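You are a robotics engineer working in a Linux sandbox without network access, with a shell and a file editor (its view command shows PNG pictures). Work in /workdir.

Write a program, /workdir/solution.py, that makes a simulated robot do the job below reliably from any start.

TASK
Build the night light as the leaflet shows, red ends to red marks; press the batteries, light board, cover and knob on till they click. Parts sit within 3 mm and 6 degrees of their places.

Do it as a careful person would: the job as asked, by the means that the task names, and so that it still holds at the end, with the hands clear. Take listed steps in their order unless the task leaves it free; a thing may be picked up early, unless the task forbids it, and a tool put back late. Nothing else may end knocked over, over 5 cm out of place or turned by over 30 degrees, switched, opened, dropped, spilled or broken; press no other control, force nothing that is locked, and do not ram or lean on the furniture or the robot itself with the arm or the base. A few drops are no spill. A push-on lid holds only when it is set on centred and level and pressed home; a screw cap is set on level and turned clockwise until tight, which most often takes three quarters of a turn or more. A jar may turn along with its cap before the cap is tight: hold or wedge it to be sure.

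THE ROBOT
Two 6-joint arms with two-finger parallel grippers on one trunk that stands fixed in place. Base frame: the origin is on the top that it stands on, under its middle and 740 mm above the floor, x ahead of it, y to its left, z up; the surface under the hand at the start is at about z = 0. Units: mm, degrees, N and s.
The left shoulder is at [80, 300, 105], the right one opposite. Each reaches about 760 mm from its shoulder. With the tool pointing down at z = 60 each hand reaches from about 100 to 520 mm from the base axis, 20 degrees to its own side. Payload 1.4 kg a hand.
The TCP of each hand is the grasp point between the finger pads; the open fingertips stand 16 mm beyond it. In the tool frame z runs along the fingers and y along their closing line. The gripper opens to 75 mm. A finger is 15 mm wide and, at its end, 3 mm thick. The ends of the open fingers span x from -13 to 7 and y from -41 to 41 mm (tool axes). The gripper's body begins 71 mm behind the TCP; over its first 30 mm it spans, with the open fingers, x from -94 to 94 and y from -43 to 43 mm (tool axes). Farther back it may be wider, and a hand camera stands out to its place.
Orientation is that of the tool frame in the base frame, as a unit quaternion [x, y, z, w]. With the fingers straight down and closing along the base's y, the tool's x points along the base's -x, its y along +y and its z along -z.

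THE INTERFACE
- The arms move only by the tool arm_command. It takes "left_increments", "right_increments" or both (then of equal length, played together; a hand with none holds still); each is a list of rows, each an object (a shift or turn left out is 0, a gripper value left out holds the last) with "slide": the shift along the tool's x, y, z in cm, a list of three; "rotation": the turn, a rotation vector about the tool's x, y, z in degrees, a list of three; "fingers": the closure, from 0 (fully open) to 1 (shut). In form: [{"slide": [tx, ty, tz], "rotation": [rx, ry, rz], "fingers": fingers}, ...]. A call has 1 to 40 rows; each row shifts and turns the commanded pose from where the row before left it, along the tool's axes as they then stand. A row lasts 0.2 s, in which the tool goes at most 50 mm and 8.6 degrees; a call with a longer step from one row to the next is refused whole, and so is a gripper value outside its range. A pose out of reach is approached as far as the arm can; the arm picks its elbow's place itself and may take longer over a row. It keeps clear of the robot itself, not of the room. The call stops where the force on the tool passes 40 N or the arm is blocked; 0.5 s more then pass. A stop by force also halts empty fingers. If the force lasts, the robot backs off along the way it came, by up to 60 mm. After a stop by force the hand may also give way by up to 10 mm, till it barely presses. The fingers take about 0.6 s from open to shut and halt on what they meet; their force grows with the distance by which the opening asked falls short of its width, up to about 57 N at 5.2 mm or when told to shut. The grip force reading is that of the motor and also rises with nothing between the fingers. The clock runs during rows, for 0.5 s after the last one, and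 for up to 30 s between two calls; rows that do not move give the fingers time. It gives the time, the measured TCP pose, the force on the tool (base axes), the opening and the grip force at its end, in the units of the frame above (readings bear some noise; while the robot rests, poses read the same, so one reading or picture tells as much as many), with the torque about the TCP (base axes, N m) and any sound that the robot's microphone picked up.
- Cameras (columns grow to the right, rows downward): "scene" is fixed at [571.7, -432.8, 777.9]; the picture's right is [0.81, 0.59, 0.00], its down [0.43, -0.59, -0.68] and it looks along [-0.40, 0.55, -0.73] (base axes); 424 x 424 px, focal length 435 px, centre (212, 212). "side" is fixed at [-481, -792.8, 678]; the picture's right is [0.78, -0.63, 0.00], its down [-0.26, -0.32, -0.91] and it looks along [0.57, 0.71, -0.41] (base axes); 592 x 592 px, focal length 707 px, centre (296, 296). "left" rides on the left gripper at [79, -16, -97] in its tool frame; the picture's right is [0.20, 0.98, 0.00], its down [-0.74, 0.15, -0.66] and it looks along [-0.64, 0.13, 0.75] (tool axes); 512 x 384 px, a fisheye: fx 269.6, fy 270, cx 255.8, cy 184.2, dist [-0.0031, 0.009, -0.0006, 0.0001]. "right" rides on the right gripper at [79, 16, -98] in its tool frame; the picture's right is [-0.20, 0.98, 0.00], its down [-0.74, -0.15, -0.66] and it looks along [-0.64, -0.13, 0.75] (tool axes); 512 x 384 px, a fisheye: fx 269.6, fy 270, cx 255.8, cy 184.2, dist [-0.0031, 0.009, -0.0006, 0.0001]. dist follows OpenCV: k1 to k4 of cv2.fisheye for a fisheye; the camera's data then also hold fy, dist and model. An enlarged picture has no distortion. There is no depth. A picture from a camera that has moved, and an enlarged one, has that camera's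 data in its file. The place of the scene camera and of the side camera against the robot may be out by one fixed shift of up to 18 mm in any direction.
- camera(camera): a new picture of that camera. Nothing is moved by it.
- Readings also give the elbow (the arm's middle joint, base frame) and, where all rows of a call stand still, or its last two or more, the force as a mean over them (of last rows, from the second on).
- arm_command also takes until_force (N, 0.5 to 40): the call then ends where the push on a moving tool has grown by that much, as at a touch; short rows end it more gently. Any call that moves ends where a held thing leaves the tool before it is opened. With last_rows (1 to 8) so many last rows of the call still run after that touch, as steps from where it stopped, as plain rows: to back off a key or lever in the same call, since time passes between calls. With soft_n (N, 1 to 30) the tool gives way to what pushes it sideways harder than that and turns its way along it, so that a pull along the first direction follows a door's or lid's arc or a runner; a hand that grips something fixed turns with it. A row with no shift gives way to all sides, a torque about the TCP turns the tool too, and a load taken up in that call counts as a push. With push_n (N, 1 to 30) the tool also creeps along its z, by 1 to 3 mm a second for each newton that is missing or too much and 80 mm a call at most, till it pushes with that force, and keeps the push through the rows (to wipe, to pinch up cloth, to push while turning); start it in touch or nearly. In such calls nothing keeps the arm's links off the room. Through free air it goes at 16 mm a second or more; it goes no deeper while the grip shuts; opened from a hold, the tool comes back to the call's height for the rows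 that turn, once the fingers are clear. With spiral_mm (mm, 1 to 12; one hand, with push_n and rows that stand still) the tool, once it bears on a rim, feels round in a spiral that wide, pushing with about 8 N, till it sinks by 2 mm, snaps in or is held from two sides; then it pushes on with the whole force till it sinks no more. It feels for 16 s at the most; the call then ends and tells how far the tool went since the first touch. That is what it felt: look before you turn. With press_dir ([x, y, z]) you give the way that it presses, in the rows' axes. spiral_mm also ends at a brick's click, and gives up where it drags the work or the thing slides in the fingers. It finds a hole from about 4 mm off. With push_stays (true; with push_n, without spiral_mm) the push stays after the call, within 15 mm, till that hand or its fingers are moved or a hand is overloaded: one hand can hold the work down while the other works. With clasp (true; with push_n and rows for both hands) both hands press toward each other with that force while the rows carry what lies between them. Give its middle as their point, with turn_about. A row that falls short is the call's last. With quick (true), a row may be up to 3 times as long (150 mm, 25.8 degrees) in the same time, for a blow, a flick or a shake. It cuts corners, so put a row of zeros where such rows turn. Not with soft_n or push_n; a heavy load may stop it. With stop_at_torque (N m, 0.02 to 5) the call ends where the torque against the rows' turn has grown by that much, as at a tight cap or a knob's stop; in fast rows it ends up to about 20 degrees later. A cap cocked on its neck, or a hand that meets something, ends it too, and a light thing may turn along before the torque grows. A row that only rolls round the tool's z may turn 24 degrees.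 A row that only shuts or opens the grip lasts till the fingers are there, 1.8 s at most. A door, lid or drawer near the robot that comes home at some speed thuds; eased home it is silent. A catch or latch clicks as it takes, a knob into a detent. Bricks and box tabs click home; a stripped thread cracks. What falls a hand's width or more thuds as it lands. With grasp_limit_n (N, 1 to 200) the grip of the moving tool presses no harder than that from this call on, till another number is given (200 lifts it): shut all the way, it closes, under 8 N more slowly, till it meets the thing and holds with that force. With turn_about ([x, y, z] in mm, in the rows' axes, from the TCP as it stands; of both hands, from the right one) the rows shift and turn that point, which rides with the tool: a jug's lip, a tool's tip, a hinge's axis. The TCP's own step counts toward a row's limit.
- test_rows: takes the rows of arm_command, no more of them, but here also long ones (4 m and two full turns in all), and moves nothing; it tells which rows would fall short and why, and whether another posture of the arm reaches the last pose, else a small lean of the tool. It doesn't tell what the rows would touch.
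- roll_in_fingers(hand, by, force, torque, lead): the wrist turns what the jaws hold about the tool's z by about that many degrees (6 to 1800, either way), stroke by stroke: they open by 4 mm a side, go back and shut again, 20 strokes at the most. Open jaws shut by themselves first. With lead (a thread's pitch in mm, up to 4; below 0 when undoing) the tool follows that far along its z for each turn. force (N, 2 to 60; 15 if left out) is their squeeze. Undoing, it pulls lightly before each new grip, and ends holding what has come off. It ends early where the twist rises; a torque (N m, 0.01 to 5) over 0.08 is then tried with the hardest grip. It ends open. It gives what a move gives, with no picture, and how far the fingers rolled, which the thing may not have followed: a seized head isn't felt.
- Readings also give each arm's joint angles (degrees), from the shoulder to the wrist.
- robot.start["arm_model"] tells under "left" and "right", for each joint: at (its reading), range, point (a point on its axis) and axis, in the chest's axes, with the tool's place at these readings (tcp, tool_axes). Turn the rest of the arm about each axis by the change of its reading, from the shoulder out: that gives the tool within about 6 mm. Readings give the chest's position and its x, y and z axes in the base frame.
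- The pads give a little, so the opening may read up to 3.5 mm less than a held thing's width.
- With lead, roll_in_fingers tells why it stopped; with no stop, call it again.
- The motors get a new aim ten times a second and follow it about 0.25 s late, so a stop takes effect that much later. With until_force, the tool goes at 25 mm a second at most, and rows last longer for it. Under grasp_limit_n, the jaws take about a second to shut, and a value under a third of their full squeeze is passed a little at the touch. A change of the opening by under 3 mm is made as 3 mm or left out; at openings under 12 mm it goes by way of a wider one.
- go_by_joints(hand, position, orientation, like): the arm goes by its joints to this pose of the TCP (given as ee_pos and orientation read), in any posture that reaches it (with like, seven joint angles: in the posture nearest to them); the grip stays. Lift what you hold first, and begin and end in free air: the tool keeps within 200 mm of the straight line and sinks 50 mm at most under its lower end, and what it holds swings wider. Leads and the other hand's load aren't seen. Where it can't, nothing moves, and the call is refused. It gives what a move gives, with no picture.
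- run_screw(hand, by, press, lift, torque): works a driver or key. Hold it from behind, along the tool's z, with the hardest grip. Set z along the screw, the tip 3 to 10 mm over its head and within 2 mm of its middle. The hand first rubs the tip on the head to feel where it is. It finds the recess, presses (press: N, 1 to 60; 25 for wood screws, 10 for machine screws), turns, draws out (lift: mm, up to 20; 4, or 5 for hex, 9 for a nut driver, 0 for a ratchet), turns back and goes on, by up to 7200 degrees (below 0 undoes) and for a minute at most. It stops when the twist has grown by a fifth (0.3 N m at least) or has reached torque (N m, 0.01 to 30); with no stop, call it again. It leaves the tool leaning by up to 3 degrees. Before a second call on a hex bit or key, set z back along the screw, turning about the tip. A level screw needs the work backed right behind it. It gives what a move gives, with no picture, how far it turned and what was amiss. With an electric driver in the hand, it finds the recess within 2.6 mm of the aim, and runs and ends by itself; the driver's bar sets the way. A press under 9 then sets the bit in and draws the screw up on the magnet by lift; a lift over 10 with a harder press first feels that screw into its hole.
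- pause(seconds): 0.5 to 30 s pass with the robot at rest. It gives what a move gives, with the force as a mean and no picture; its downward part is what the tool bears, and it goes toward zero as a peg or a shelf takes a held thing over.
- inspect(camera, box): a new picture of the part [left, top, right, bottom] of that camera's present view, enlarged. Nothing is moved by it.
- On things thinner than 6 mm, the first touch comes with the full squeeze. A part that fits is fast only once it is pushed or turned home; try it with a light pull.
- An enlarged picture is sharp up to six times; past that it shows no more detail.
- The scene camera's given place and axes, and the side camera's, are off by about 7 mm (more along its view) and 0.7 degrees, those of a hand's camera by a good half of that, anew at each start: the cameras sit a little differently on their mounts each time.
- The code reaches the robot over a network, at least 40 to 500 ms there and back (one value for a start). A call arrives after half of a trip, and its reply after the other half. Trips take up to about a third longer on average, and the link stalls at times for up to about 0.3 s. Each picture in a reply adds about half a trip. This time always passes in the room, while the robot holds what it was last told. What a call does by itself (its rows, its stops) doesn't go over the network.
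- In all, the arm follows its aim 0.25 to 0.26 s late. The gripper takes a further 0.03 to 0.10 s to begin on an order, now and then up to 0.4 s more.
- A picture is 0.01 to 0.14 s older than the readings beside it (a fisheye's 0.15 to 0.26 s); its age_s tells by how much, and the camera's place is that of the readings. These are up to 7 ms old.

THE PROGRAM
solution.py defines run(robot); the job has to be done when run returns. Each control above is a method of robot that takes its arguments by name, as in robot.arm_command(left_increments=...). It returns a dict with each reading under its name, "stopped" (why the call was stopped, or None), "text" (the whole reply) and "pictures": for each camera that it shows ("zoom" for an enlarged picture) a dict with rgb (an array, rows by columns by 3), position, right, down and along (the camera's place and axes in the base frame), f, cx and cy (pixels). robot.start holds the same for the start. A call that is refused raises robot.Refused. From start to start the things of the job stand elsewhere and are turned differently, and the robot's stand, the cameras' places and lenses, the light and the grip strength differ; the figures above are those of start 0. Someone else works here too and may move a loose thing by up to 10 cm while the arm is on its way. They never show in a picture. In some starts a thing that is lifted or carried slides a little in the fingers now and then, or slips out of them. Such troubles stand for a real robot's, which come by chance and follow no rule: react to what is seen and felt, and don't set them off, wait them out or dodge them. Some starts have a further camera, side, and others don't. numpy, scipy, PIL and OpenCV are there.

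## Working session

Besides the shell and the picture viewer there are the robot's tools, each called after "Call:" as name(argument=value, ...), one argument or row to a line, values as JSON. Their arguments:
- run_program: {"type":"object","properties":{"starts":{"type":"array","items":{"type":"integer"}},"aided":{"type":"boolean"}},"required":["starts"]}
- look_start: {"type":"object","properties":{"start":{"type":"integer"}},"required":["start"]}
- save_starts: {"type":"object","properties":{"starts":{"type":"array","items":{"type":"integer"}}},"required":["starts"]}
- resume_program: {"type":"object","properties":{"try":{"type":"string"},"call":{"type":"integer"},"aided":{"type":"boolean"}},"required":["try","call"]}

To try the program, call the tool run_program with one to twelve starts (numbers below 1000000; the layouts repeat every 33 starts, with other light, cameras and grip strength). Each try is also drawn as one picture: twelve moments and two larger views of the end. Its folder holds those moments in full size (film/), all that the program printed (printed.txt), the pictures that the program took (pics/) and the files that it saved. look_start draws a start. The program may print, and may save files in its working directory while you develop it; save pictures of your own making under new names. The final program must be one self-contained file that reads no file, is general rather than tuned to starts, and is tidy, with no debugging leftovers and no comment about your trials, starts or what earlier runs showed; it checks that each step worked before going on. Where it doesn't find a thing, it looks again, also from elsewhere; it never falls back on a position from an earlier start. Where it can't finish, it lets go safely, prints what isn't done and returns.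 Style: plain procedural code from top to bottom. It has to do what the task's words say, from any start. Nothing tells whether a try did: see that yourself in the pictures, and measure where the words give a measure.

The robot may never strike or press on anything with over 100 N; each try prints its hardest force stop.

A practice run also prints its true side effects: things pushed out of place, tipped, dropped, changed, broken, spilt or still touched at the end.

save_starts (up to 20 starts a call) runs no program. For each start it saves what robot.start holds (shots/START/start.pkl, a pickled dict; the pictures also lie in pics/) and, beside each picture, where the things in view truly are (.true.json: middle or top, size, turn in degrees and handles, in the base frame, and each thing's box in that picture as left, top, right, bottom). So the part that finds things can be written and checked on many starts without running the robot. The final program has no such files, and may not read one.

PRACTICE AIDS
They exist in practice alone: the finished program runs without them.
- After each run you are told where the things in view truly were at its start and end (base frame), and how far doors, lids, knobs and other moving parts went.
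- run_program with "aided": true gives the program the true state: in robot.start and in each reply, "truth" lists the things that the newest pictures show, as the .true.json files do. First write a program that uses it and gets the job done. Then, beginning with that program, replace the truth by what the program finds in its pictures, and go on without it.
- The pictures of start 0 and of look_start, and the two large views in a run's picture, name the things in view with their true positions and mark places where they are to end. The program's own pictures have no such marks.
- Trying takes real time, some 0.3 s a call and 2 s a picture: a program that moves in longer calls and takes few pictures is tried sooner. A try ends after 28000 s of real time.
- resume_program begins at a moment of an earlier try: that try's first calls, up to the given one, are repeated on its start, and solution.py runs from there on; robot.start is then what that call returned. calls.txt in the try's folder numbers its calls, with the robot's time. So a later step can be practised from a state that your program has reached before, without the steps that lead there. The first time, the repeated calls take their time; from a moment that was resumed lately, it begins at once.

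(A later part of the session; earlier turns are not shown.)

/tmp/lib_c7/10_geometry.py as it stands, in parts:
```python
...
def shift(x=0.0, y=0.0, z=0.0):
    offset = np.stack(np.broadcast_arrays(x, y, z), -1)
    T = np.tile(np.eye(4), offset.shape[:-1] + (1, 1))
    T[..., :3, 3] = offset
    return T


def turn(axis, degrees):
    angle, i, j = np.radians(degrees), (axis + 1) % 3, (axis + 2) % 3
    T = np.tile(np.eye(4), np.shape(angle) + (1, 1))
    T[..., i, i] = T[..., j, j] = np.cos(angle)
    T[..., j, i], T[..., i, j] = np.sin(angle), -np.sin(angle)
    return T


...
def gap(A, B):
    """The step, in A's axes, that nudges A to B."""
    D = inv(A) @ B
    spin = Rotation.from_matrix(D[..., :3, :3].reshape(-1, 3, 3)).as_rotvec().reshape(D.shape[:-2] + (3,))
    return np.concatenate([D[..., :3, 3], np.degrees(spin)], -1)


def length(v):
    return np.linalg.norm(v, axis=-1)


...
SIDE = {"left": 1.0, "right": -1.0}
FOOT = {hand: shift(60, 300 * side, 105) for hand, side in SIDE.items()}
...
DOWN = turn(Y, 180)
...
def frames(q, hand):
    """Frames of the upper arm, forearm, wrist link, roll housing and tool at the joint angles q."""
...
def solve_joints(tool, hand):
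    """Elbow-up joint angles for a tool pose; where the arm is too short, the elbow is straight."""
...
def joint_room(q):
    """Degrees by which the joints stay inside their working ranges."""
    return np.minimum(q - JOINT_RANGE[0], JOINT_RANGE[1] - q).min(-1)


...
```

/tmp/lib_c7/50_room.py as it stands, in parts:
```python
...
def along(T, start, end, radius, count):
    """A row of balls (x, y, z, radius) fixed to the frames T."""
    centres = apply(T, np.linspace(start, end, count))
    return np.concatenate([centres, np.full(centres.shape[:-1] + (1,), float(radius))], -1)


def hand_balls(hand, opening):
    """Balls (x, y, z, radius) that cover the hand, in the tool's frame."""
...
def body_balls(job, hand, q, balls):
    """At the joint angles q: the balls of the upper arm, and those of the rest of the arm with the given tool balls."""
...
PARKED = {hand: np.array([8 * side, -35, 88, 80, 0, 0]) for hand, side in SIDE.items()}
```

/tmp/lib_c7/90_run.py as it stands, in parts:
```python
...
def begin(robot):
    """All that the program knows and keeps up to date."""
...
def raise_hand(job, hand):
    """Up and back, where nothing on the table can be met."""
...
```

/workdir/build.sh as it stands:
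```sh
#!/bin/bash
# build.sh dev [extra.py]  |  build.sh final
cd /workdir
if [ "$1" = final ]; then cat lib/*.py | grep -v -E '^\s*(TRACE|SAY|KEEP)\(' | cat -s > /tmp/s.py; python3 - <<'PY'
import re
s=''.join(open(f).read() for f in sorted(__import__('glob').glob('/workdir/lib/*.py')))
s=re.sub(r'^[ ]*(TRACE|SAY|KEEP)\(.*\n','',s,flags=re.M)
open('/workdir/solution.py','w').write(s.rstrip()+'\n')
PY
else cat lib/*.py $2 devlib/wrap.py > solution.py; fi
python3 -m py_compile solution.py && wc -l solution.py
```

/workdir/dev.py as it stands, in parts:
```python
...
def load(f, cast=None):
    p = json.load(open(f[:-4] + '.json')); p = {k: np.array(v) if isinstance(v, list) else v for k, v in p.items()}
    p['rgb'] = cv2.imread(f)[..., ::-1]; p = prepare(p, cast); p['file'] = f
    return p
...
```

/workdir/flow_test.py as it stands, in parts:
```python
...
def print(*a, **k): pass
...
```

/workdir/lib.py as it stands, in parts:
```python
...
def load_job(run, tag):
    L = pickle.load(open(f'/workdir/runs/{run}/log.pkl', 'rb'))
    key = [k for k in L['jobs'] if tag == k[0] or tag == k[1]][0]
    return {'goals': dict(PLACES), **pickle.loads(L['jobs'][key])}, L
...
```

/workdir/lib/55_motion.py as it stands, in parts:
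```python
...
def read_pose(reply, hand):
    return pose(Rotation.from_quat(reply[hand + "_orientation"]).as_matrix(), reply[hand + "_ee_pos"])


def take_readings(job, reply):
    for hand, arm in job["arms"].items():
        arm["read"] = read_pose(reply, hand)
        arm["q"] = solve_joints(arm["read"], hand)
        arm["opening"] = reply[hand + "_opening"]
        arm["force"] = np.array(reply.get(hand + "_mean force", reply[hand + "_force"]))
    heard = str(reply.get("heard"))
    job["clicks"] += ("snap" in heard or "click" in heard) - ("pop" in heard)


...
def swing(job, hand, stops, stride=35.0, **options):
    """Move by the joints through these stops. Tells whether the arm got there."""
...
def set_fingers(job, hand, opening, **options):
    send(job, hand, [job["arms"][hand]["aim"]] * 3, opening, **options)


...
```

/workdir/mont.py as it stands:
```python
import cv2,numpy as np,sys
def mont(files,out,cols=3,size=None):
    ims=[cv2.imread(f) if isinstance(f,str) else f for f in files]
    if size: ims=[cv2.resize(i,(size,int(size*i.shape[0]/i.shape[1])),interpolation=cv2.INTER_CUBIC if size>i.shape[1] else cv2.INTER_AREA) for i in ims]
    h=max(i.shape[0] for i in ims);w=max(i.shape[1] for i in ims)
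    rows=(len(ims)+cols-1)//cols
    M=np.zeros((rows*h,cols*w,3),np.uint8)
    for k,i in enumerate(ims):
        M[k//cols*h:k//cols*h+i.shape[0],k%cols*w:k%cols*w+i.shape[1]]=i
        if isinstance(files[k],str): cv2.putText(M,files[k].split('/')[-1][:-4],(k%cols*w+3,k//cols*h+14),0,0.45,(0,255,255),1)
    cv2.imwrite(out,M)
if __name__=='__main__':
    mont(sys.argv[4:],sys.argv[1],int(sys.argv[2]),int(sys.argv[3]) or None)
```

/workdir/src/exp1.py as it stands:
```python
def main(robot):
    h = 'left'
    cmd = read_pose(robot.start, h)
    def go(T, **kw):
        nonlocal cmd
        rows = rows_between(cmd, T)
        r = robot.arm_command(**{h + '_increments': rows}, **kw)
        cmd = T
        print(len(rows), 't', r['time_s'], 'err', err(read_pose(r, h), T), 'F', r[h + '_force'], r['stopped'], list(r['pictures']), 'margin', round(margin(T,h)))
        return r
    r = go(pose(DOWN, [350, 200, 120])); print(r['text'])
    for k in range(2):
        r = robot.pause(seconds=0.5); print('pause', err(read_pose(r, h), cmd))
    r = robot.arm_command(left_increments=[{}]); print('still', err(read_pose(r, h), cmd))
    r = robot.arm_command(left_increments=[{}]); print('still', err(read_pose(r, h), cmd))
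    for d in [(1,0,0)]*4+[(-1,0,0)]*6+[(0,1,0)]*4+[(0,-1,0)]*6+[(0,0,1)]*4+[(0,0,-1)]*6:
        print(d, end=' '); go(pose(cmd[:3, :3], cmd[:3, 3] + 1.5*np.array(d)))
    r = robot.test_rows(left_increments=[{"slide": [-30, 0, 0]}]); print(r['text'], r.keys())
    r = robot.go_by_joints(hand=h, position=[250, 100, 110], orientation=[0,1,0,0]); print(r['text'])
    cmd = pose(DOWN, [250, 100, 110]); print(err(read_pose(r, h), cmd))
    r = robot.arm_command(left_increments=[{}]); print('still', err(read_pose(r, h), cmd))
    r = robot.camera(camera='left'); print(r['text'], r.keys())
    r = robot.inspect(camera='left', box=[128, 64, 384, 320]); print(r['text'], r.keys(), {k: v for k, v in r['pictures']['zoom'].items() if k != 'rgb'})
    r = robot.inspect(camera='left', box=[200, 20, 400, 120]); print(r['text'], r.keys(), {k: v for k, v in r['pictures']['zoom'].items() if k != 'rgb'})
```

```bash
cd /workdir; cat > t.py <<'E'
from lib import *
for run in sorted(glob.glob('runs/01[5-8]_*')):
    try: L = pickle.load(open(run+'/log.pkl','rb'))
    except Exception: continue
    for n,(name,kw,r,_) in enumerate(L['log']):
        txt = r.get('text','')
        if r.get('stopped') or 'would meet' in txt or 'at its end' in txt or 'short' in txt:
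            i = txt.find('would meet')
            if 'would meet' in txt or 'at its end' in txt:
                hand = 'left' if 'left_increments' in kw else 'right'
                T = read_pose(r, hand); q = solve_joints(T, hand)
                job = {'state': np.zeros(200)}
                up, out = body_balls(job, hand, q, hand_balls(hand, r[hand+'_opening']))
                allb = np.vstack([up, out])
                pole = np.vstack([along(np.eye(4), (0, 0, 20), (0, 0, 60), 58, 2), along(np.eye(4), (-15, 0, 80), (-165, 0, 600), 36, 14)])
                feet = np.vstack([along(FOOT[h], (0, 0, -80), (0, 0, -20), 50, 3) for h in SIDE])
                d = length(out[:,None,:3]-pole[:,:3])-out[:,3:]-pole[:,3]
                f = length(out[:,None,:3]-feet[:,:3])-out[:,3:]-feet[:,3]
                a,b = np.unravel_index(d.argmin(), d.shape); c,e = np.unravel_index(f.argmin(), f.shape)
                print(run[5:], n, hand, T[:3,3].round(), q.round(), 'pole %.0f'%d.min(), a, b, 'feet %.0f'%f.min(), c, e, '|', r.get('stopped'), '|', [s for s in txt.split('\n') if 'would meet' in s or 'at its end' in s][0][:230])
E
python3 t.py
```

```text
017_start7 129 right [216. 324. 130.] [76. 47. 53. 22.  0.  5.] pole 124 62 7 feet 70 56 2 | None | right hand out of reach, approached as far as the arm can: row 22 (row 22: the arm would meet the other arm; short by 9.0 mm and 2.0 degrees)
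017_start7 130 right [214. 326. 133.] [76. 47. 54. 21. -1.  2.] pole 124 62 7 feet 73 56 2 | None | right hand out of reach, approached as far as the arm can: row 7 (row 7: the arm would meet the other arm; short by 5.0 mm and 1.0 degrees)
017_start7 131 right [215. 322. 136.] [75. 46. 56. 21. -2.  2.] pole 126 62 7 feet 78 56 2 | None | right hand out of reach, approached as far as the arm can: row 7 (row 7: the arm would meet the other arm; short by 8.0 mm and 2.0 degrees)
017_start7 132 right [215. 319. 134.] [76. 46. 55. 22.  1.  4.] pole 125 62 7 feet 76 56 2 | None | right hand out of reach, approached as far as the arm can: row 8 (row 8: the arm would meet the other arm; short by 9.0 mm and 2.0 degrees)
017_start7 133 right [212. 330. 135.] [77. 47. 55. 20.  1.  1.] pole 120 62 7 feet 69 56 2 | None | right hand out of reach, approached as far as the arm can: row 7 (row 7: the arm would meet the other arm; short by 6.0 mm and 2.0 degrees)
017_start7 134 right [217. 316. 137.] [77. 46. 54. 24.  7.  2.] pole 118 62 7 feet 75 56 2 | None | right hand out of reach, approached as far as the arm can: row 7 (row 7: the arm would meet the other arm; short by 9.0 mm and 3.0 degrees)
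017_start7 135 right [214. 320. 136.] [76. 46. 54. 23.  2.  0.] pole 121 62 7 feet 78 56 2 | None | right hand out of reach, approached as far as the arm can: row 6 (row 6: the arm would meet the other arm; short by 8.0 mm and 1.0 degrees)
017_start7 136 right [222. 325. 132.] [74. 47. 54. 21. -4.  3.] pole 131 62 7 feet 81 56 2 | None | right hand out of reach, approached as far as the arm can: row 7 (row 7: the arm would meet the other arm; short by 8.0 mm and 2.0 degrees)
017_start7 137 right [210. 330. 132.] [77. 48. 52. 23.  3.  1.] pole 116 62 7 feet 66 56 2 | None | right hand out of reach, approached as far as the arm can: row 8 (row 8: the arm would meet the other arm; short by 7.0 mm and 1.0 degrees)
017_start7 138 right [214. 323. 141.] [76. 45. 57. 19. -2.  3.] pole 126 62 7 feet 76 56 2 | None | right hand out of reach, approached as far as the arm can: row 7 (row 7: the arm would meet the other arm; short by 9.0 mm and 3.0 degrees)
017_start7 139 right [212. 326. 130.] [76. 47. 54. 21. -1.  2.] pole 123 62 7 feet 73 56 2 | None | right hand out of reach, approached as far as the arm can: row 7 (row 7: the arm would meet the other arm; short by 9.0 mm and 3.0 degrees)
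017_start7 140 right [217. 333. 138.] [75. 46. 56. 16. -4.  3.] pole 128 62 7 feet 72 56 2 | None | right hand out of reach, approached as far as the arm can: row 7 (row 7: the arm would meet the other arm; short by 9.0 mm and 4.0 degrees)
017_start7 141 right [219. 324. 139.] [75. 46. 55. 20. -1.  0.] pole 126 62 7 feet 81 56 2 | None | right hand out of reach, approached as far as the arm can: row 7 (row 7: the arm would meet the other arm; short by 8.0 mm and 2.0 degrees)
017_start7 142 right [214. 327. 129.] [76. 48. 53. 22. -2.  1.] pole 124 62 7 feet 75 56 2 | None | right hand out of reach, approached as far as the arm can: row 6 (row 6: the arm would meet the other arm; short by 4.0 mm and 1.0 degrees)
017_start7 143 right [214. 325. 141.] [77. 46. 55. 20.  3.  1.] pole 119 62 7 feet 71 56 2 | None | right hand out of reach, approached as far as the arm can: row 8 (row 8: the arm would meet the other arm; short by 9.0 mm and 3.0 degrees)
017_start7 144 right [210. 327. 131.] [77. 47. 53. 22.  1.  1.] pole 120 62 7 feet 70 56 2 | None | right hand out of reach, approached as far as the arm can: row 6 (row 6: the arm would meet the other arm; short by 3.0 mm and 1.0 degrees)
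017_start7 145 right [218. 327. 139.] [76. 46. 57. 18.  0.  0.] pole 124 62 7 feet 76 56 2 | None | right hand out of reach, approached as far as the arm can: row 6 (row 6: the arm would meet the other arm; short by 5.0 mm and 1.0 degrees)
017_start7 146 right [213. 328. 139.] [76. 45. 57. 17. -2.  1.] pole 124 62 7 feet 74 56 2 | None | right hand out of reach, approached as far as the arm can: row 6 (row 6: the arm would meet the other arm; short by 9.0 mm and 3.0 degrees)
017_start7 147 right [214. 322. 134.] [75. 46. 56. 20. -3.  3.] pole 128 62 7 feet 78 56 2 | None | right hand out of reach, approached as far as the arm can: row 8 (row 8: the arm would meet the other arm; short by 7.0 mm and 2.0 degrees)
017_start7 148 right [218. 333. 135.] [76. 48. 54. 19.  2.  2.] pole 121 62 7 feet 66 56 2 | None | right hand out of reach, approached as far as the arm can: row 8 (row 8: the arm would meet the other arm; short by 9.0 mm and 4.0 degrees)
017_start7 149 right [215. 322. 140.] [77. 45. 55. 21.  5.  3.] pole 119 62 7 feet 70 56 2 | None | right hand out of reach, approached as far as the arm can: row 7 (row 7: the arm would meet the other arm; short by 9.0 mm and 3.0 degrees)
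017_start7 150 right [218. 328. 134.] [75. 47. 55. 19. -3.  1.] pole 128 62 7 feet 77 56 2 | None | right hand out of reach, approached as far as the arm can: row 7 (row 7: the arm would meet the other arm; short by 8.0 mm and 2.0 degrees)
017_start7 151 right [213. 328. 135.] [76. 47. 55. 20. -1.  0.] pole 123 62 7 feet 74 56 2 | None | right hand out of reach, approached as far as the arm can: row 7 (row 7: the arm would meet the other arm; short by 6.0 mm and 1.0 degrees)
017_start7 152 right [218. 324. 135.] [75. 46. 55. 20. -3.  5.] pole 130 62 7 feet 76 56 2 | None | right hand out of reach, approached as far as the arm can: row 8 (row 8: the arm would meet the other arm; short by 5.0 mm and 1.0 degrees)
017_start7 153 right [211. 321. 135.] [77. 46. 54. 23.  1. -1.] pole 120 62 7 feet 77 53 2 | None | right hand out of reach, approached as far as the arm can: row 7 (row 7: the arm would meet the other arm; short by 8.0 mm and 2.0 degrees)
017_start7 154 right [220. 329. 130.] [75. 47. 55. 19. -3.  4.] pole 129 62 7 feet 73 56 2 | None | right hand out of reach, approached as far as the arm can: row 7 (row 7: the arm would meet the other arm; short by 9.0 mm and 3.0 degrees)
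017_start7 155 right [216. 328. 137.] [75. 46. 56. 19. -3.  4.] pole 128 62 7 feet 73 56 2 | None | right hand out of reach, approached as far as the arm can: row 6 (row 6: the arm would meet the other arm; short by 3.0 mm and 1.0 degrees)
017_start7 156 right [211. 319. 133.] [77. 47. 53. 25.  2.  1.] pole 119 62 7 feet 75 56 2 | None | right hand out of reach, approached as far as the arm can: row 7 (row 7: the arm would meet the other arm; short by 9.0 mm and 2.0 degrees)
017_start7 157 right [219. 326. 138.] [75. 45. 57. 18. -1.  4.] pole 128 62 7 feet 73 56 2 | None | right hand out of reach, approached as far as the arm can: row 7 (row 7: the arm would meet the other arm; short by 7.0 mm and 2.0 degrees)
017_start7 158 right [213. 327. 136.] [75. 46. 56. 19. -3.  1.] pole 126 62 7 feet 76 56 2 | None | right hand out of reach, approached as far as the arm can: row 7 (row 7: the arm would meet the other arm; short by 5.0 mm and 2.0 degrees)
017_start7 159 right [221. 322. 136.] [74. 46. 55. 21. -4.  3.] pole 131 62 7 feet 83 56 2 | None | right hand out of reach, approached as far as the arm can: row 6 (row 6: the arm would meet the other arm; short by 8.0 mm and 3.0 degrees)
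017_start7 160 right [220. 323. 136.] [75. 46. 56. 20.  0.  4.] pole 126 62 7 feet 75 56 2 | None | right hand out of reach, approached as far as the arm can: row 7 (row 7: the arm would meet the other arm; short by 8.0 mm and 2.0 degrees)
017_start7 161 right [212. 323. 135.] [76. 46. 55. 21. -0.  2.] pole 123 62 7 feet 75 56 2 | None | right hand out of reach, approached as far as the arm can: row 6 (row 6: the arm would meet the other arm; short by 6.0 mm and 2.0 degrees)
017_start7 162 right [215. 324. 133.] [75. 46. 55. 21. -3.  2.] pole 127 62 7 feet 79 56 2 | None | right hand out of reach, approached as far as the arm can: row 6 (row 6: the arm would meet the other arm; short by 6.0 mm and 1.0 degrees)
017_start7 163 right [218. 326. 136.] [76. 46. 55. 20. -0.  0.] pole 124 62 7 feet 77 56 2 | None | right hand out of reach, approached as far as the arm can: row 5 (row 5: the arm would meet the other arm; short by 5.0 mm and 2.0 degrees)
017_start7 164 right [219. 324. 141.] [75. 45. 56. 19. -0.  2.] pole 126 62 7 feet 77 56 2 | None | right hand out of reach, approached as far as the arm can: row 5 (row 5: the arm would meet the other arm; short by 9.0 mm and 1.0 degrees)
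017_start7 165 right [216. 325. 130.] [76. 47. 53. 22. -1.  0.] pole 125 62 7 feet 78 56 2 | None | right hand out of reach, approached as far as the arm can: row 6 (row 6: the arm would meet the other arm; short by 9.0 mm and 2.0 degrees)
017_start7 166 right [214. 327. 136.] [76. 47. 54. 21.  1.  2.] pole 122 62 7 feet 71 56 2 | None | right hand out of reach, approached as far as the arm can: row 6 (row 6: the arm would meet the other arm; short by 9.0 mm and 3.0 degrees)
017_start7 167 right [210. 327. 127.] [76. 49. 51. 24. -1.  1.] pole 121 62 7 feet 71 56 2 | None | right hand out of reach, approached as far as the arm can: row 7 (row 7: the arm would meet the other arm; short by 6.0 mm and 2.0 degrees)
017_start7 168 right [217. 327. 135.] [76. 47. 55. 20.  2.  3.] pole 122 62 7 feet 70 56 2 | None | right hand out of reach, approached as far as the arm can: row 8 (row 8: the arm would meet the other arm; short by 7.0 mm and 1.0 degrees)
017_start7 169 right [214. 321. 137.] [76. 46. 55. 22. -1.  1.] pole 124 62 7 feet 79 56 2 | None | right hand out of reach, approached as far as the arm can: row 7 (row 7: the arm would meet the other arm; short by 8.0 mm and 3.0 degrees)
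017_start7 170 right [218. 328. 134.] [75. 46. 56. 19. -2. -1.] pole 125 62 7 feet 80 56 2 | None | right hand out of reach, approached as far as the arm can: row 5 (row 5: the arm would meet the other arm; short by 4.0 mm and 1.0 degrees)
017_start7 171 right [222. 322. 136.] [74. 46. 56. 20. -6.  1.] pole 134 62 7 feet 89 56 2 | None | right hand out of reach, approached as far as the arm can: row 6 (row 6: the arm would meet the other arm; short by 8.0 mm and 1.0 degrees)
017_start7 172 right [219. 329. 134.] [74. 47. 55. 18. -4.  5.] pole 130 62 7 feet 73 56 2 | None | right hand out of reach, approached as far as the arm can: row 6 (row 6: the arm would meet the other arm; short by 7.0 mm and 1.0 degrees)
017_start7 173 right [215. 320. 142.] [75. 45. 56. 21. -2.  3.] pole 128 62 7 feet 80 56 2 | None | right hand out of reach, approached as far as the arm can: row 6 (row 6: the arm would meet the other arm; short by 9.0 mm and 2.0 degrees)
017_start7 174 right [215. 328. 136.] [76. 47. 54. 20. -1.  3.] pole 124 62 7 feet 72 56 2 | None | right hand out of reach, approached as far as the arm can: row 6 (row 6: the arm would meet the other arm; short by 9.0 mm and 2.0 degrees)
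017_start7 175 right [213. 318. 137.] [76. 45. 55. 23.  0.  5.] pole 125 62 7 feet 75 56 2 | None | right hand out of reach, approached as far as the arm can: row 7 (row 7: the arm would meet the other arm; short by 9.0 mm and 2.0 degrees)
017_start7 176 right [216. 327. 135.] [75. 46. 55. 20. -3. -1.] pole 126 62 7 feet 81 56 2 | None | right hand out of reach, approached as far as the arm can: row 7 (row 7: the arm would meet the other arm; short by 8.0 mm and 3.0 degrees)
017_start7 177 right [219. 329. 135.] [75. 47. 55. 18. -2.  1.] pole 126 62 7 feet 77 56 2 | None | right hand out of reach, approached as far as the arm can: row 6 (row 6: the arm would meet the other arm; short by 3.0 mm and 1.0 degrees)
017_start7 178 right [217. 322. 136.] [76. 46. 56. 21.  0.  3.] pole 125 62 7 feet 75 56 2 | None | right hand out of reach, approached as far as the arm can: row 7 (row 7: the arm would meet the other arm; short by 6.0 mm and 1.0 degrees)
017_start7 179 right [216. 326. 133.] [75. 46. 56. 19. -2.  3.] pole 126 62 7 feet 73 56 2 | None | right hand out of reach, approached as far as the arm can: row 5 (row 5: the arm would meet the other arm; short by 5.0 mm and 1.0 degrees)
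017_start7 180 right [215. 327. 136.] [76. 46. 56. 19. -1.  2.] pole 125 62 7 feet 73 56 2 | None | right hand out of reach, approached as far as the arm can: row 5 (row 5: the arm would meet the other arm; short by 3.0 mm and 1.0 degrees)
017_start7 181 right [215. 325. 138.] [76. 46. 56. 19. -0.  4.] pole 124 62 7 feet 71 56 2 | None | right hand out of reach, approached as far as the arm can: row 5 (row 5: the arm would meet the other arm; short by 8.0 mm and 2.0 degrees)
017_start7 182 right [220. 324. 136.] [74. 46. 55. 20. -4.  2.] pole 130 62 7 feet 81 56 2 | None | right hand out of reach, approached as far as the arm can: row 6 (row 6: the arm would meet the other arm; short by 8.0 mm and 2.0 degrees)
017_start7 183 right [218. 331. 136.] [75. 46. 56. 17. -2.  0.] pole 126 62 7 feet 76 56 2 | None | right hand out of reach, approached as far as the arm can: row 5 (row 5: the arm would meet the other arm; short by 4.0 mm and 0.0 degrees)
017_start7 184 right [213. 324. 134.] [75. 46. 56. 20. -4.  3.] pole 127 62 7 feet 76 56 2 | None | right hand out of reach, approached as far as the arm can: row 7 (row 7: the arm would meet the other arm; short by 9.0 mm and 3.0 degrees)
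017_start7 185 right [217. 327. 136.] [75. 46. 55. 20. -1.  4.] pole 126 62 7 feet 73 56 2 | None | right hand out of reach, approached as far as the arm can: row 6 (row 6: the arm would meet the other arm; short by 9.0 mm and 2.0 degrees)
017_start7 186 right [212. 324. 132.] [76. 47. 54. 22.  1.  3.] pole 122 62 7 feet 71 56 2 | None | right hand out of reach, approached as far as the arm can: row 7 (row 7: the arm would meet the other arm; short by 4.0 mm and 1.0 degrees)
017_start7 187 right [214. 323. 142.] [76. 44. 57. 19. -2. -2.] pole 125 62 7 feet 84 56 2 | None | right hand out of reach, approached as far as the arm can: row 6 (row 6: the arm would meet the other arm; short by 9.0 mm and 3.0 degrees)
017_start7 188 right [220. 328. 140.] [76. 46. 56. 18. -0. -1.] pole 125 62 7 feet 78 56 2 | None | right hand out of reach, approached as far as the arm can: row 4 (row 4: the arm would meet the other arm; short by 6.0 mm and 2.0 degrees)
018_start53 52 right [121. 165.  62.] [ 74.  49.  51.  74. -12.  51.] pole 100 56 1 feet 68 47 2 | None | right hand out of reach, approached as far as the arm can: row 34 (row 34: the arm would meet the robot's body; short by 6.0 mm and 2.0 degrees)
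018_start55 182 right [ 43. 152.  60.] [85. 45. 58. 79. -3. 89.] pole 66 46 1 feet 51 47 2 | None | right hand out of reach, approached as far as the arm can: row 10 (row 10: the arm would meet the robot's body; short by 4.0 mm and 1.0 degrees)
018_start55 185 right [ 43. 151.  58.] [86. 49. 50. 86. -1. 89.] pole 68 46 1 feet 48 47 2 | None | right hand out of reach, approached as far as the arm can: row 1 (row 1: the arm would meet the robot's body; short by 4.0 mm and 1.0 degrees)
018_start55 187 right [ 42. 150.  54.] [86. 49. 52. 84. -2. 89.] pole 65 46 1 feet 49 47 2 | None | right hand out of reach, approached as far as the arm can: row 2 (row 2: the arm would meet the robot's body; short by 5.0 mm and 0.0 degrees)
018_start55 193 right [277. -67. 258.] [43.  6. 67. 87.  3. 49.] pole 195 56 7 feet 236 61 5 | None | right hand out of reach, approached as far as the arm can: row 18 (row 18: joint 4 at its end (1 is at the shoulder); short by 24.0 mm and 2.0 degrees)
018_start55 201 left [ 33. 157.  70.] [-81.  -2. 126.  73.  14. -14.] pole 11 42 1 feet 76 5 1 | None | left hand out of reach, approached as far as the arm can: row 15 (row 15: the arm would meet the robot's body; short by 8.0 mm and 2.0 degrees)
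018_start55 207 left [ 17. 157.  38.] [-87.   5. 129.  67.  12. -18.] pole -13 48 1 feet 78 5 0 | None | left hand out of reach, approached as far as the arm can: row 3 (row 3: the arm would meet the robot's body; short by 7.0 mm and 0.0 degrees)
018_start55 208 left [ 15. 165.  31.] [-88.   6. 130.  66.  12. -19.] pole -11 48 1 feet 70 5 0 | None | left hand out of reach, approached as far as the arm can: row 2 (row 2: the arm would meet the robot's body; short by 5.0 mm and 0.0 degrees)
018_start55 225 left [ 14. 161.  26.] [-89.   1. 133.  61.  11. -22.] pole -10 48 1 feet 66 56 2 | None | left hand out of reach, approached as far as the arm can: row 5 (row 5: the arm would meet the robot's body; short by 6.0 mm and 0.0 degrees)
018_start55 226 left [ 14. 161.  26.] [-89.   1. 133.  61.  11. -22.] pole -10 48 1 feet 66 56 2 | None | left hand out of reach, approached as far as the arm can: row 1 (row 1: the arm would meet the robot's body; short by 8.0 mm and 0.0 degrees)
018_start55 253 right [ 44. 156.  56.] [ 81.  44.  63.  76. -17.  97.] pole 69 46 1 feet 49 47 2 | None | right hand out of reach, approached as far as the arm can: row 1 (row 1: the arm would meet the robot's body; short by 5.0 mm and 0.0 degrees)
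018_start55 269 left [ 15. 165.  19.] [-89.   1. 135.  60.  11. -22.] pole -7 48 1 feet 61 56 2 | None | left hand out of reach, approached as far as the arm can: row 1 (row 1: the arm would meet the robot's body; short by 4.0 mm and 1.0 degrees)
```

```bash
cd /workdir; grep -v -E '#[0-9]+ (observe|held)|mark|down |unsettled' runs/018_start55/said.txt | cut -c1-150 | sed -n 14,90p; cat runs/018_start55/printed.txt | head -30
```

```text
[30 37s]   #13 found 0.02 False knob share 0.33 n 14 odd -1 moved [ -3.2 -10.2   2.1   0.3   0.    0. ]
[34 42s]   #14 found 0.39 False knob share 0.16 n 7 odd -1 moved [  4.1 -11.2   1.1  -0.4  -0.3   0.6]
[35 42s]   #15 found 0.20 False knob share 0.18 n 10 odd -1 moved [ 1.7 -2.6 -0.3 -0.4 -0.2 -1.4]
[38 54s]   #16 found 0.53 True board share 0.91 n 144 odd 1 moved [5.8 6.1 6.  0.3 1.2 4. ]
[39 54s]   #17 found 0.24 False knob share 0.15 n 8 odd -1 moved [-1.9 -3.2  0.  -0.1  0.   0.6]
[40 54s]   #18 found 0.17 False knob share 0.21 n 9 odd -1 moved [ 0.5  1.5 -0.8  0.1  0.  -0.1]
[43 66s]   #19 found 0.60 True rack share 0.98 n 216 odd 1 moved [  1.   -5.9   1.2  -0.4  -1.3 -11.4]
[44 66s]   #20 found 0.08 False knob share 0.07 n 4 odd -1 moved [-1.3 -4.9  0.1 -0.  -0.  -0.4]
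[45 66s]   #21 found 0.25 False knob share 0.15 n 6 odd -1 moved [ 52.5 -27.7  12.9  -1.   -0.5   0.9]
[52 80s]   #22 found 0.84 True knob share 0.92 n 45 odd 0 moved [ 1.4 -4.5  5.4  0.5  0.4  0.5]
[57 91s]   #23 found 0.88 True rest share 0.92 n 112 odd 0 moved [  2.6   3.8   2.9   0.1  -0.  -12.9]
[59 98s]   leaflet right 0.66 [ 630.5 -231.6    7.5]
[59 98s] ===== first battery right score 136 True out [0. 0. 1.] pitch 0
[65 112s] closed first battery 13.0 [ 0.   0.8  0.2 -0.1 -0.1 -0. ]
[78 128s] try first battery base (0, 0) 2
[81 135s]   pressed 11 True
[86 141s] ===== second battery right score 89 True out [0. 0. 1.] pitch 15
[96 162s] closed second battery 13.0 [ 0.3 -0.3 -0.2  0.2 -0.1  0.2]
[110 184s] try second battery base (0, 0) 2
[113 191s]   pressed 11 True
[118 197s] ===== board right score 59 True out [0. 0. 1.] pitch 35
[125 209s] closed board 35.5 [-0.6 -0.3 -1.3  0.1 -0.1 -0.1]
[137 229s] try board base (0, 0) 2
[141 237s]   pressed 16 True
[146 244s] ===== cover right score 144 True out [0. 0. 1.] pitch 5
[152 257s] closed cover 49.3 [ 0.7 -0.1 -0.7  0.2 -0.3  0.2]
[163 278s] try cover base (0, 0) 2
[167 288s]   pressed 16 True
[172 295s] ===== knob left score 110 True out [0. 0. 1.] pitch 25
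[175 303s]   #54 UNSEEN knob share 0.59 n 13 odd -1 moved [-27.2 -18.4  30.8  -5.3  -0.2  -0.1]
[175 303s] SETBACK the knob is not where it was
[178 306s]   #55 found 0.83 True knob share 0.82 n 64 odd 4 moved [-1.2 -0.1  0.7 -1.9  1.8 -7.8]
[178 306s] ===== knob right score 146 True out [0. 0. 1.] pitch 0
[190 329s] closed knob 36.2 [-3.2 17.9 15.  -2.9 -0.5 -0.8]
[192 332s] SETBACK the fingers missed the knob
[197 344s]   #59 found 0.76 True knob share 0.75 n 61 odd 1 moved [-1.1  0.3 -0.3  0.3 -1.6 -2.2]
[197 344s] ===== knob left score 109 True out [0. 0. 1.] pitch 25
[203 356s]   #61 UNSEEN knob share 0.47 n 45 odd -1 moved [-8.7 -1.2 17.3 -6.1  3.6 -2.2]
[210 373s] closed knob 36.0 [-12.4  -3.1   5.4   0.8  -1.6   0.4]
[212 376s] SETBACK the fingers missed the knob
[216 380s]   #63 found 0.49 True knob share 0.73 n 62 odd 38 moved [ 0.8  1.7  4.6 10.9 -4.6 -1.3]
[216 380s] ===== knob right score 116 True out [0. 0. 1.] pitch 35
[219 394s] SETBACK the knob has moved
[219 394s] ===== knob left score 109 True out [0. 0. 1.] pitch 20
[228 415s] closed knob 36.0 [-5.9 -2.   1.8  0.5 -0.9  0.2]
[230 418s] SETBACK the fingers missed the knob
[233 421s]   #67 found 0.83 True knob share 0.93 n 89 odd 1 moved [-2.3 -1.8  5.  -1.2 -0.6  1.1]
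[233 421s] ===== knob left score 109 True out [0. 0. 1.] pitch 20
[241 432s] closed knob 36.0 [-4.2 -2.  -0.   0.4 -0.7 -0. ]
[243 436s] SETBACK the fingers missed the knob
[246 439s]   #70 found 0.51 True knob share 0.88 n 81 odd 2 moved [-0.2  0.2  3.1 -1.1 -1.5 -0.4]
[246 439s] ===== knob right score 130 True out [0. 0. 1.] pitch 15
[256 461s] closed knob 36.2 [-4.8 14.8 14.4 -2.4  0.  -0.6]
[258 464s] SETBACK the fingers missed the knob
[263 477s]   #73 found 0.55 True knob share 0.79 n 58 odd 3 moved [ 0.7 -0.2  3.3  0.6 -2.5  0.6]
[263 477s] ===== knob left score 108 True out [0. 0. 1.] pitch 20
[271 488s] closed knob 20.6 [-1.1 -1.2 -0.4  0.2 -0.7  0.1]
[273 490s] halt knob [415.9 -33.2   0. ]
[281 508s] ===== knob right score 146 True out [0. 0. 1.] pitch 0
[284 521s]   #78 UNSEEN knob share 0.00 n 0 odd -1 moved [ 0.  0.  0. -0. -0. -0.]
[286 525s]   #79 UNSEEN knob share 0.00 n 0 odd -1 moved [-0. -0. -0.  0. -0.  0.]
[286 525s] SETBACK the knob is not where it was
[290 528s]   #80 found 0.89 True knob share 0.87 n 71 odd 1 moved [ 0.  -0.2  0.6  0.5 -0.4  0.6]
[290 528s] ===== knob right score 146 True out [0. 0. 1.] pitch 0
[295 537s] closed knob 20.5 [ 0.8 -1.3 -0.8  0.1 -0.1  0.1]
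[303 548s] try knob cover (0, 0) 2
[306 554s]   pressed 11 True
[311 561s] ===== wave right score 140 True out [0. 0. 1.] pitch 0
[318 574s] closed wave 3.4 [-0.7 -0.   0.   0.2  0.2  0.2]
[327 590s] try wave cover (0, 0) 5
[335 603s] ===== hill right score 133 True out [0. 0. 1.] pitch 5
[342 617s] closed hill 3.0 [-0.8  0.4 -0.5  0.   0.  -0.2]
[350 632s] try hill cover (0, 0) 5
[358 646s] ===== mountain right score 123 True out [0. 0. 1.] pitch 20
[365 658s] closed mountain 3.0 [-0.4 -0.2 -0.4  0.1 -0.1  0. ]
[374 673s] try mountain cover (0, 0) 5
[382 686s] ===== sun right score 138 True out [0. 0. 1.] pitch 15
Trying again: the knob is not where it was
Trying again: the fingers missed the knob
Trying again: the fingers missed the knob
Trying again: the knob has moved
Trying again: the fingers missed the knob
Trying again: the fingers missed the knob
Trying again: the fingers missed the knob
Trying again: the knob is not where it was
The night light is built.
calls 418 cpu 64
```

```bash
cd /workdir; cat flow_test.py; cat tries.py
```

```text
"""Runs fit_part with a kinematic stand-in for the robot. flow_test.py MODE SEED starts..   MODE = all | flat | lean"""
exec(open('/workdir/lib.py').read())
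from multiprocessing import Pool
OUT = []
def SAY(job, *a, only=True):
    if a[0] == '=====': OUT.append('%s:%s%s%s' % (a[1][:3], a[2][0], a[3][6:], '' if a[4] else '~'))
    if a[0] == '===== handover': OUT.append('H%s%s%s' % (a[2][0], a[3][6:], '' if a[4] else '~'))
    if a[0] == 'SETBACK': OUT.append('[%s]' % a[1])
    if a[0] == 'try' and a[1] in PANELS: OUT.append('' if a[2] == 'cover' and a[4] == 5 else '(%s%d)' % (a[2], a[4]))
_print = print
def print(*a, **k): pass
WIDTH = [0]
def send(job, hand, joints, opening=None, **options):
    arm = job['arms'][hand]; arm['aim'] = np.array(joints[-1]); arm['q'] = arm['aim'] - 0.17 * np.clip((arm['aim'] - arm['q']) / 0.25, -1, 1)
    if opening is not None: arm['opening'] = opening or WIDTH[0]
real_grasp = grasp
def grasp(job, name, pick): WIDTH[0] = pick['grip']['width']; real_grasp(job, name, pick)
def observe(job, hand, name): job['doubt'][:] = 0; return True
def observe_held(*a): pass
def press(job, hand): job['clicks'] += 1
class Fake: Refused = ZeroDivisionError
def make_job(s, seed):
    rng = np.random.default_rng(seed * 100 + s); st = pickle.load(open(f'shots/{s}/start.pkl', 'rb')); L = layout(s)
    job = {'robot': Fake, 'clicks': 0, 'last seen': {}, 'random': rng, 'anchors': {}, 'fitted': dict(RACKED), 'goals': dict(PLACES), 'state': np.zeros(44 + 6 * len(MODELS)), 'doubt': np.zeros((44 + 6 * len(MODELS),) * 2), 'arms': {}}
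    for h in SIDE:
        p = st['pictures'].get(h) or pickle.load(open('shots/0/start.pkl', 'rb'))['pictures'][h]; lens = prepare(p)
        m = inv(read_pose(st if h in st['pictures'] else pickle.load(open('shots/0/start.pkl', 'rb')), h)) @ lens['camera']
        job['arms'][h] = {'q': PARKED[h] * 1.0, 'aim': PARKED[h] * 1.0, 'holds': None, 'opening': 75, 'droop': np.zeros(6), 'force': 0, 'lens': lens, 'mount': m}
        if seed: job['state'][ARM_PART[h][:6]] = rng.normal(0, 1, 6) * [1.5, 1.5, 1.5, 2.5, 2.5, 2.5]
    for n, T in L.items():
        if n not in PANELS: job['anchors'][n] = T
    for n in ['leaflet', *MARKS]:
        if n not in L: job['anchors'][n] = shift(1200, 0, 0)
    job['known ground'] = np.vstack([[T[:2, 3] for h in SIDE for T in (FOOT[h], FOOT[h] @ shift(-70, -30 * SIDE[h]))], [st[h + '_ee_pos'][:2] for h in SIDE], [T[:2, 3] for n, T in L.items()]])
    return job
def sim(a):
    mode, seed, s = a
    job = make_job(s, seed); OUT.clear(); t = time.time(); rng = job['random']
    names = list(PLACES)
    if mode != 'all':
        k = 5 + rng.integers(4)
        for n in names[:k]:
            forget(job, n); job['fitted'][n] = PLACES[n]
            if n == 'cover': join_lamp(job)
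        name = names[k]; names = [name]; R = thing_pose(job, 'rack')
        for _ in range(200):
            if mode == 'flat': T = R @ shift(rng.normal(0, 50), RACKED[name][1][1, 3] + rng.normal(0, 60), 2) @ turn(Z, rng.normal(0, 25)) @ turn(X, rng.choice([-90, 90]))
            else: T = R @ shift(rng.normal(0, 30), RACKED[name][1][1, 3] + rng.normal(0, 30), rng.choice([2, 8])) @ turn(Z, rng.normal(0, 15)) @ turn(X, rng.uniform(-65, 65))
            forget(job, name); room = surroundings(job, 'left'); P = apply(T, np.vstack([load_balls(name, np.eye(4))[:, :3]]))
            free = np.maximum.reduceat(P @ room['planes'][:, :3].T + room['planes'][:, 3], room['first'], axis=1).min()
            if mode == 'flat' and free < 0 and rng.random() < 0.2:
                T = shift(z=19) @ T; free = np.maximum.reduceat((P + (0, 0, 19.2)) @ room['planes'][:, :3].T + room['planes'][:, 3], room['first'], axis=1).min()
            if free > 0: break
        expect(job, name, T, spread(0, 0)); OUT.append('d=%d z=%d tilt=%d' % (min(length(T[:2, 3] - FOOT[h][:2, 3]) for h in SIDE), T[2, 3], np.degrees(np.arcsin(abs(T[2, 1])))))
    try:
        for name in names: fit_part(job, name)
    except Trouble as e: OUT.append('**' + str(e))
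    _print('%2d' % s, ' '.join(o for o in OUT if o)[:260], '%.0fs' % (time.time() - t), flush=True)
if __name__ == '__main__':
    with Pool(2) as p: p.map(sim, [(sys.argv[1], int(sys.argv[2]), s) for s in ([int(a) for a in sys.argv[3:]] or range(33))], 1)
import glob,re,sys
for run in sorted(glob.glob('runs/'+sys.argv[1])):
    out=[];cur=None
    for l in open(run+'/said.txt'):
        m=re.search(r'===== (first battery|second battery|\w+) (left|right) score (\S+) (\w+) .* pitch (\d+)',l)
        if m: out.append('%s:%s%s%s'%(m[1][:3],m[2][0],m[5],'' if m[4]=='True' else '~'))
        m=re.search(r'\] try .* (\w+) \(',l)
        if m: out[-1]+= 'R' if m[1]=='rack' else '|'
        if 'handover' in l: out.append('H')
        if 'SETBACK' in l: out.append('!')
        if 'DROPPED' in l: out.append('D')
    print(run[5:],' '.join(out))
```

```bash
cd /workdir; cat devlib/exp4.py | head -30; cat > devlib/exp8.py <<'E'


def run(robot):
    job = begin(robot)
    for hand in SIDE:
        raise_hand(job, hand)
        swing(job, hand, [PARKED[hand]])
    random, out = np.random.default_rng(1), []
    body = np.vstack([along(np.eye(4), (0, 0, 20), (0, 0, 60), 58, 2), along(np.eye(4), (-15, 0, 80), (-165, 0, 600), 36, 14)] + [along(FOOT[h], (0, 0, -80), (0, 0, -20), 50, 3) for h in SIDE]
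                     + [along(FOOT[h], (0, -80, -110), (0, 80, -110), 30, 5) for h in SIDE])
    t0 = time.time()
    for hand in SIDE:
        for opening in (75, 20):
            set_fingers(job, hand, opening)
            arm, n = job["arms"][hand], 0
            while n < COUNT:
                T = shift(random.uniform(-60, 220), random.uniform(-470, 470), random.uniform(0, 110)) @ turn(Z, random.uniform(-180, 180)) @ DOWN @ turn(Y, random.uniform(-60, 35)) @ turn(X, random.normal(0, 6))
                way = np.array([random.normal(0.6, 0.5), random.normal(0, 0.5), random.uniform(0, 1.5)]); way /= length(way)
                poses = shift(*np.outer(way, np.arange(120, -1, -6.0))) @ T
                q = solve_joints(poses, hand)
                if joint_room(q).min() < 3:
                    continue
                _, o = body_balls(job, hand, q[[0, -1]], hand_balls(hand, opening))
                free = (length(o[:, :, None, :3] - body[:, :3]) - o[:, :, None, 3] - body[:, 3]).min((1, 2))
                if free[0] < 45 or free[1] > 5:
                    continue
                first = frames(np.linspace(arm["aim"], q[0], 12), hand)[-1]
                allp = np.concatenate([first, poses[1:]])
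                rows = [{"slide": (s[:3] / 10).tolist(), "rotation": s[3:].tolist()} for s in gap(allp[:-1], allp[1:]).round(6)]
                try:
                    r = robot.test_rows(**{hand + "_increments": rows})
                except robot.Refused as e:
                    print('refused', e); continue
                out.append((hand, opening, allp[1:], r["text"])); n += 1
                if n < 3: print(hand, {k: v for k, v in r.items() if k != 'pictures'})
    print(time.time() - t0)
    pickle.dump(out, open('body.pkl', 'wb'))
COUNT = 4
E
./build.sh dev devlib/exp8.py
```

```text
def run(robot):
    job = begin(robot)
    for hand in SIDE:
        raise_hand(job, hand)
        find_mount(job, hand)
    survey(job)
    KEEP(job, 'surveyed')
2175 solution.py
```

Call:
run_program(
  starts=[0],
)

```text
start 0: the program ran to its end; ended at 26 s after 26 calls; force stops 0; side effects: none; picture: runs/021_start0/film.png
truly, at the start (base frame, mm): lamp base middle [151.0, 56.0, 27.0], turned -4.0 degrees; wave panel middle [187.0, -81.0, 31.0], turned -106.0 degrees; hill panel middle [231.0, -93.0, 43.0], turned -106.0 degrees; mountain panel middle [275.0, -106.0, 56.0], turned -106.0 degrees; sun panel middle [318.0, -118.0, 70.0], turned -106.0 degrees; battery middle [368.0, 323.0, 7.0], turned -68.0 degrees; battery middle [228.0, 531.0, 7.0], turned -123.0 degrees; light board middle [171.0, 288.0, 8.0], turned 144.0 degrees; slotted cover middle [390.0, 78.0, 22.0], turned -78.0 degrees; dimmer knob middle [297.0, 187.0, 9.0], turned -89.0 degrees; battery rest middle [260.0, 430.0, 7.0], turned 0.0 degrees; panel rack middle [253.0, -99.0, 10.0], turned -106.0 degrees; leaflet middle [591.0, 16.0, 133.0], turned -87.0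 degrees
truly, at the end (base frame, mm): lamp base middle [151.0, 56.0, 27.0], turned -4.0 degrees; wave panel middle [187.0, -81.0, 31.0], turned -106.0 degrees; hill panel middle [231.0, -93.0, 43.0], turned -106.0 degrees; mountain panel middle [275.0, -106.0, 56.0], turned -106.0 degrees; sun panel middle [318.0, -118.0, 70.0], turned -106.0 degrees; battery middle [368.0, 323.0, 7.0], turned -68.0 degrees; battery middle [228.0, 531.0, 7.0], turned -123.0 degrees; light board middle [171.0, 288.0, 8.0], turned 144.0 degrees; slotted cover middle [390.0, 78.0, 22.0], turned -78.0 degrees; dimmer knob middle [297.0, 187.0, 9.0], turned -89.0 degrees; battery rest middle [260.0, 430.0, 7.0], turned 0.0 degrees; panel rack middle [253.0, -99.0, 10.0], turned -106.0 degrees
he last pose from here; it does with the tool turned by [-9.0, 12.0, 0.0] degrees about the base axes)"}
left {'stopped': None, 'text': "left hand would fall short: row 25, 26, 27, 28, 29, 30, 31 (row 25: the arm would meet the robot's body; short by 3.0 mm and 0.0 degrees; no clear posture reaches the last pose from here; it does with the tool turned by [-27.0, -4.0, -13.0] degrees about the base axes)", 'left hand would fall short': "row 25, 26, 27, 28, 29, 30, 31 (row 25: the arm would meet the robot's body; short by 3.0 mm and 0.0 degrees; no clear posture reaches the last pose from here; it does with the tool turned by [-27.0, -4.0, -13.0] degrees about the base axes)"}
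right {'stopped': None, 'text': "right hand would fall short: row 29, 30, 31 (row 29: the arm would meet the robot's body; short by 5.0 mm and 0.0 degrees; no clear posture reaches the last pose from here; it does with the tool turned by [-26.0, -5.0, 14.0] degrees about the base axes)", 'right hand would fall short': "row 29, 30, 31 (row 29: the arm would meet the robot's body; short by 5.0 mm and 0.0 degrees; no clear posture reaches the last pose from here; it does with the tool turned by [-26.0, -5.0, 14.0] degrees about the base axes)"}
right {'stopped': None, 'text': 'every row is in reach', 'every row is in reach': ''}
right {'stopped': None, 'text': "right hand would fall short: row 25, 26, 27, 28, 29, 30, 31 (row 25: the arm would meet the robot's body; short by 4.0 mm and 0.0 degrees; no clear posture reaches the last pose from here; it does with the tool turned by [-23.0, 18.0, -5.0] degrees about the base axes)", 'right hand would fall short': "row 25, 26, 27, 28, 29, 30, 31 (row 25: the arm would meet the robot's body; short by 4.0 mm and 0.0 degrees; no clear posture reaches the last pose from here; it does with the tool turned by [-23.0, 18.0, -5.0] degrees about the base axes)"}
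right {'stopped': None, 'text': "right hand would fall short: row 26, 27, 28, 29, 30, 31 (row 26: the arm would meet the robot's body; short by 6.0 mm and 0.0 degrees; no clear posture reaches the last pose from here; it does with the tool turned by [11.0, 28.0, 0.0] degrees about the base axes)", 'right hand would fall short': "row 26, 27, 28, 29, 30, 31 (row 26: the arm would meet the robot's body; short by 6.0 mm and 0.0 degrees; no clear posture reaches the last pose from here; it does with the tool turned by [11.0, 28.0, 0.0] degrees about the base axes)"}
7.1296775341033936
calls 26 cpu 0
```

```bash
cd /workdir; sed -i 's/^COUNT = 4/COUNT = 250/; s/if n < 3: print/if n < 0: print/' devlib/exp8.py; ./build.sh dev devlib/exp8.py
```

```text
2175 solution.py
```

Call:
run_program(
  starts=[0],
  aided=true,
)

```text
start 0: the program ran to its end; ended at 341 s after 1010 calls; force stops 0; side effects: none; picture: runs/022_start0/film.png
truly, at the start (base frame, mm): lamp base middle [151.0, 56.0, 27.0], turned -4.0 degrees; wave panel middle [187.0, -81.0, 31.0], turned -106.0 degrees; hill panel middle [231.0, -93.0, 43.0], turned -106.0 degrees; mountain panel middle [275.0, -106.0, 56.0], turned -106.0 degrees; sun panel middle [318.0, -118.0, 70.0], turned -106.0 degrees; battery middle [368.0, 323.0, 7.0], turned -68.0 degrees; battery middle [228.0, 531.0, 7.0], turned -123.0 degrees; light board middle [171.0, 288.0, 8.0], turned 144.0 degrees; slotted cover middle [390.0, 78.0, 22.0], turned -78.0 degrees; dimmer knob middle [297.0, 187.0, 9.0], turned -89.0 degrees; battery rest middle [260.0, 430.0, 7.0], turned 0.0 degrees; panel rack middle [253.0, -99.0, 10.0], turned -106.0 degrees; leaflet middle [591.0, 16.0, 133.0], turned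 -87.0 degrees
truly, at the end (base frame, mm): lamp base middle [151.0, 56.0, 27.0], turned -4.0 degrees; wave panel middle [187.0, -81.0, 31.0], turned -106.0 degrees; hill panel middle [231.0, -93.0, 43.0], turned -106.0 degrees; mountain panel middle [275.0, -106.0, 56.0], turned -106.0 degrees; sun panel middle [318.0, -118.0, 70.0], turned -106.0 degrees; battery middle [368.0, 323.0, 7.0], turned -68.0 degrees; battery middle [228.0, 531.0, 7.0], turned -123.0 degrees; light board middle [171.0, 288.0, 8.0], turned 144.0 degrees; slotted cover middle [390.0, 78.0, 22.0], turned -78.0 degrees; dimmer knob middle [297.0, 187.0, 9.0], turned -89.0 degrees; battery rest middle [260.0, 430.0, 7.0], turned 0.0 degrees; panel rack middle [253.0, -99.0, 10.0], turned -106.0 degrees
261.34461545944214
calls 1010 cpu 9
```

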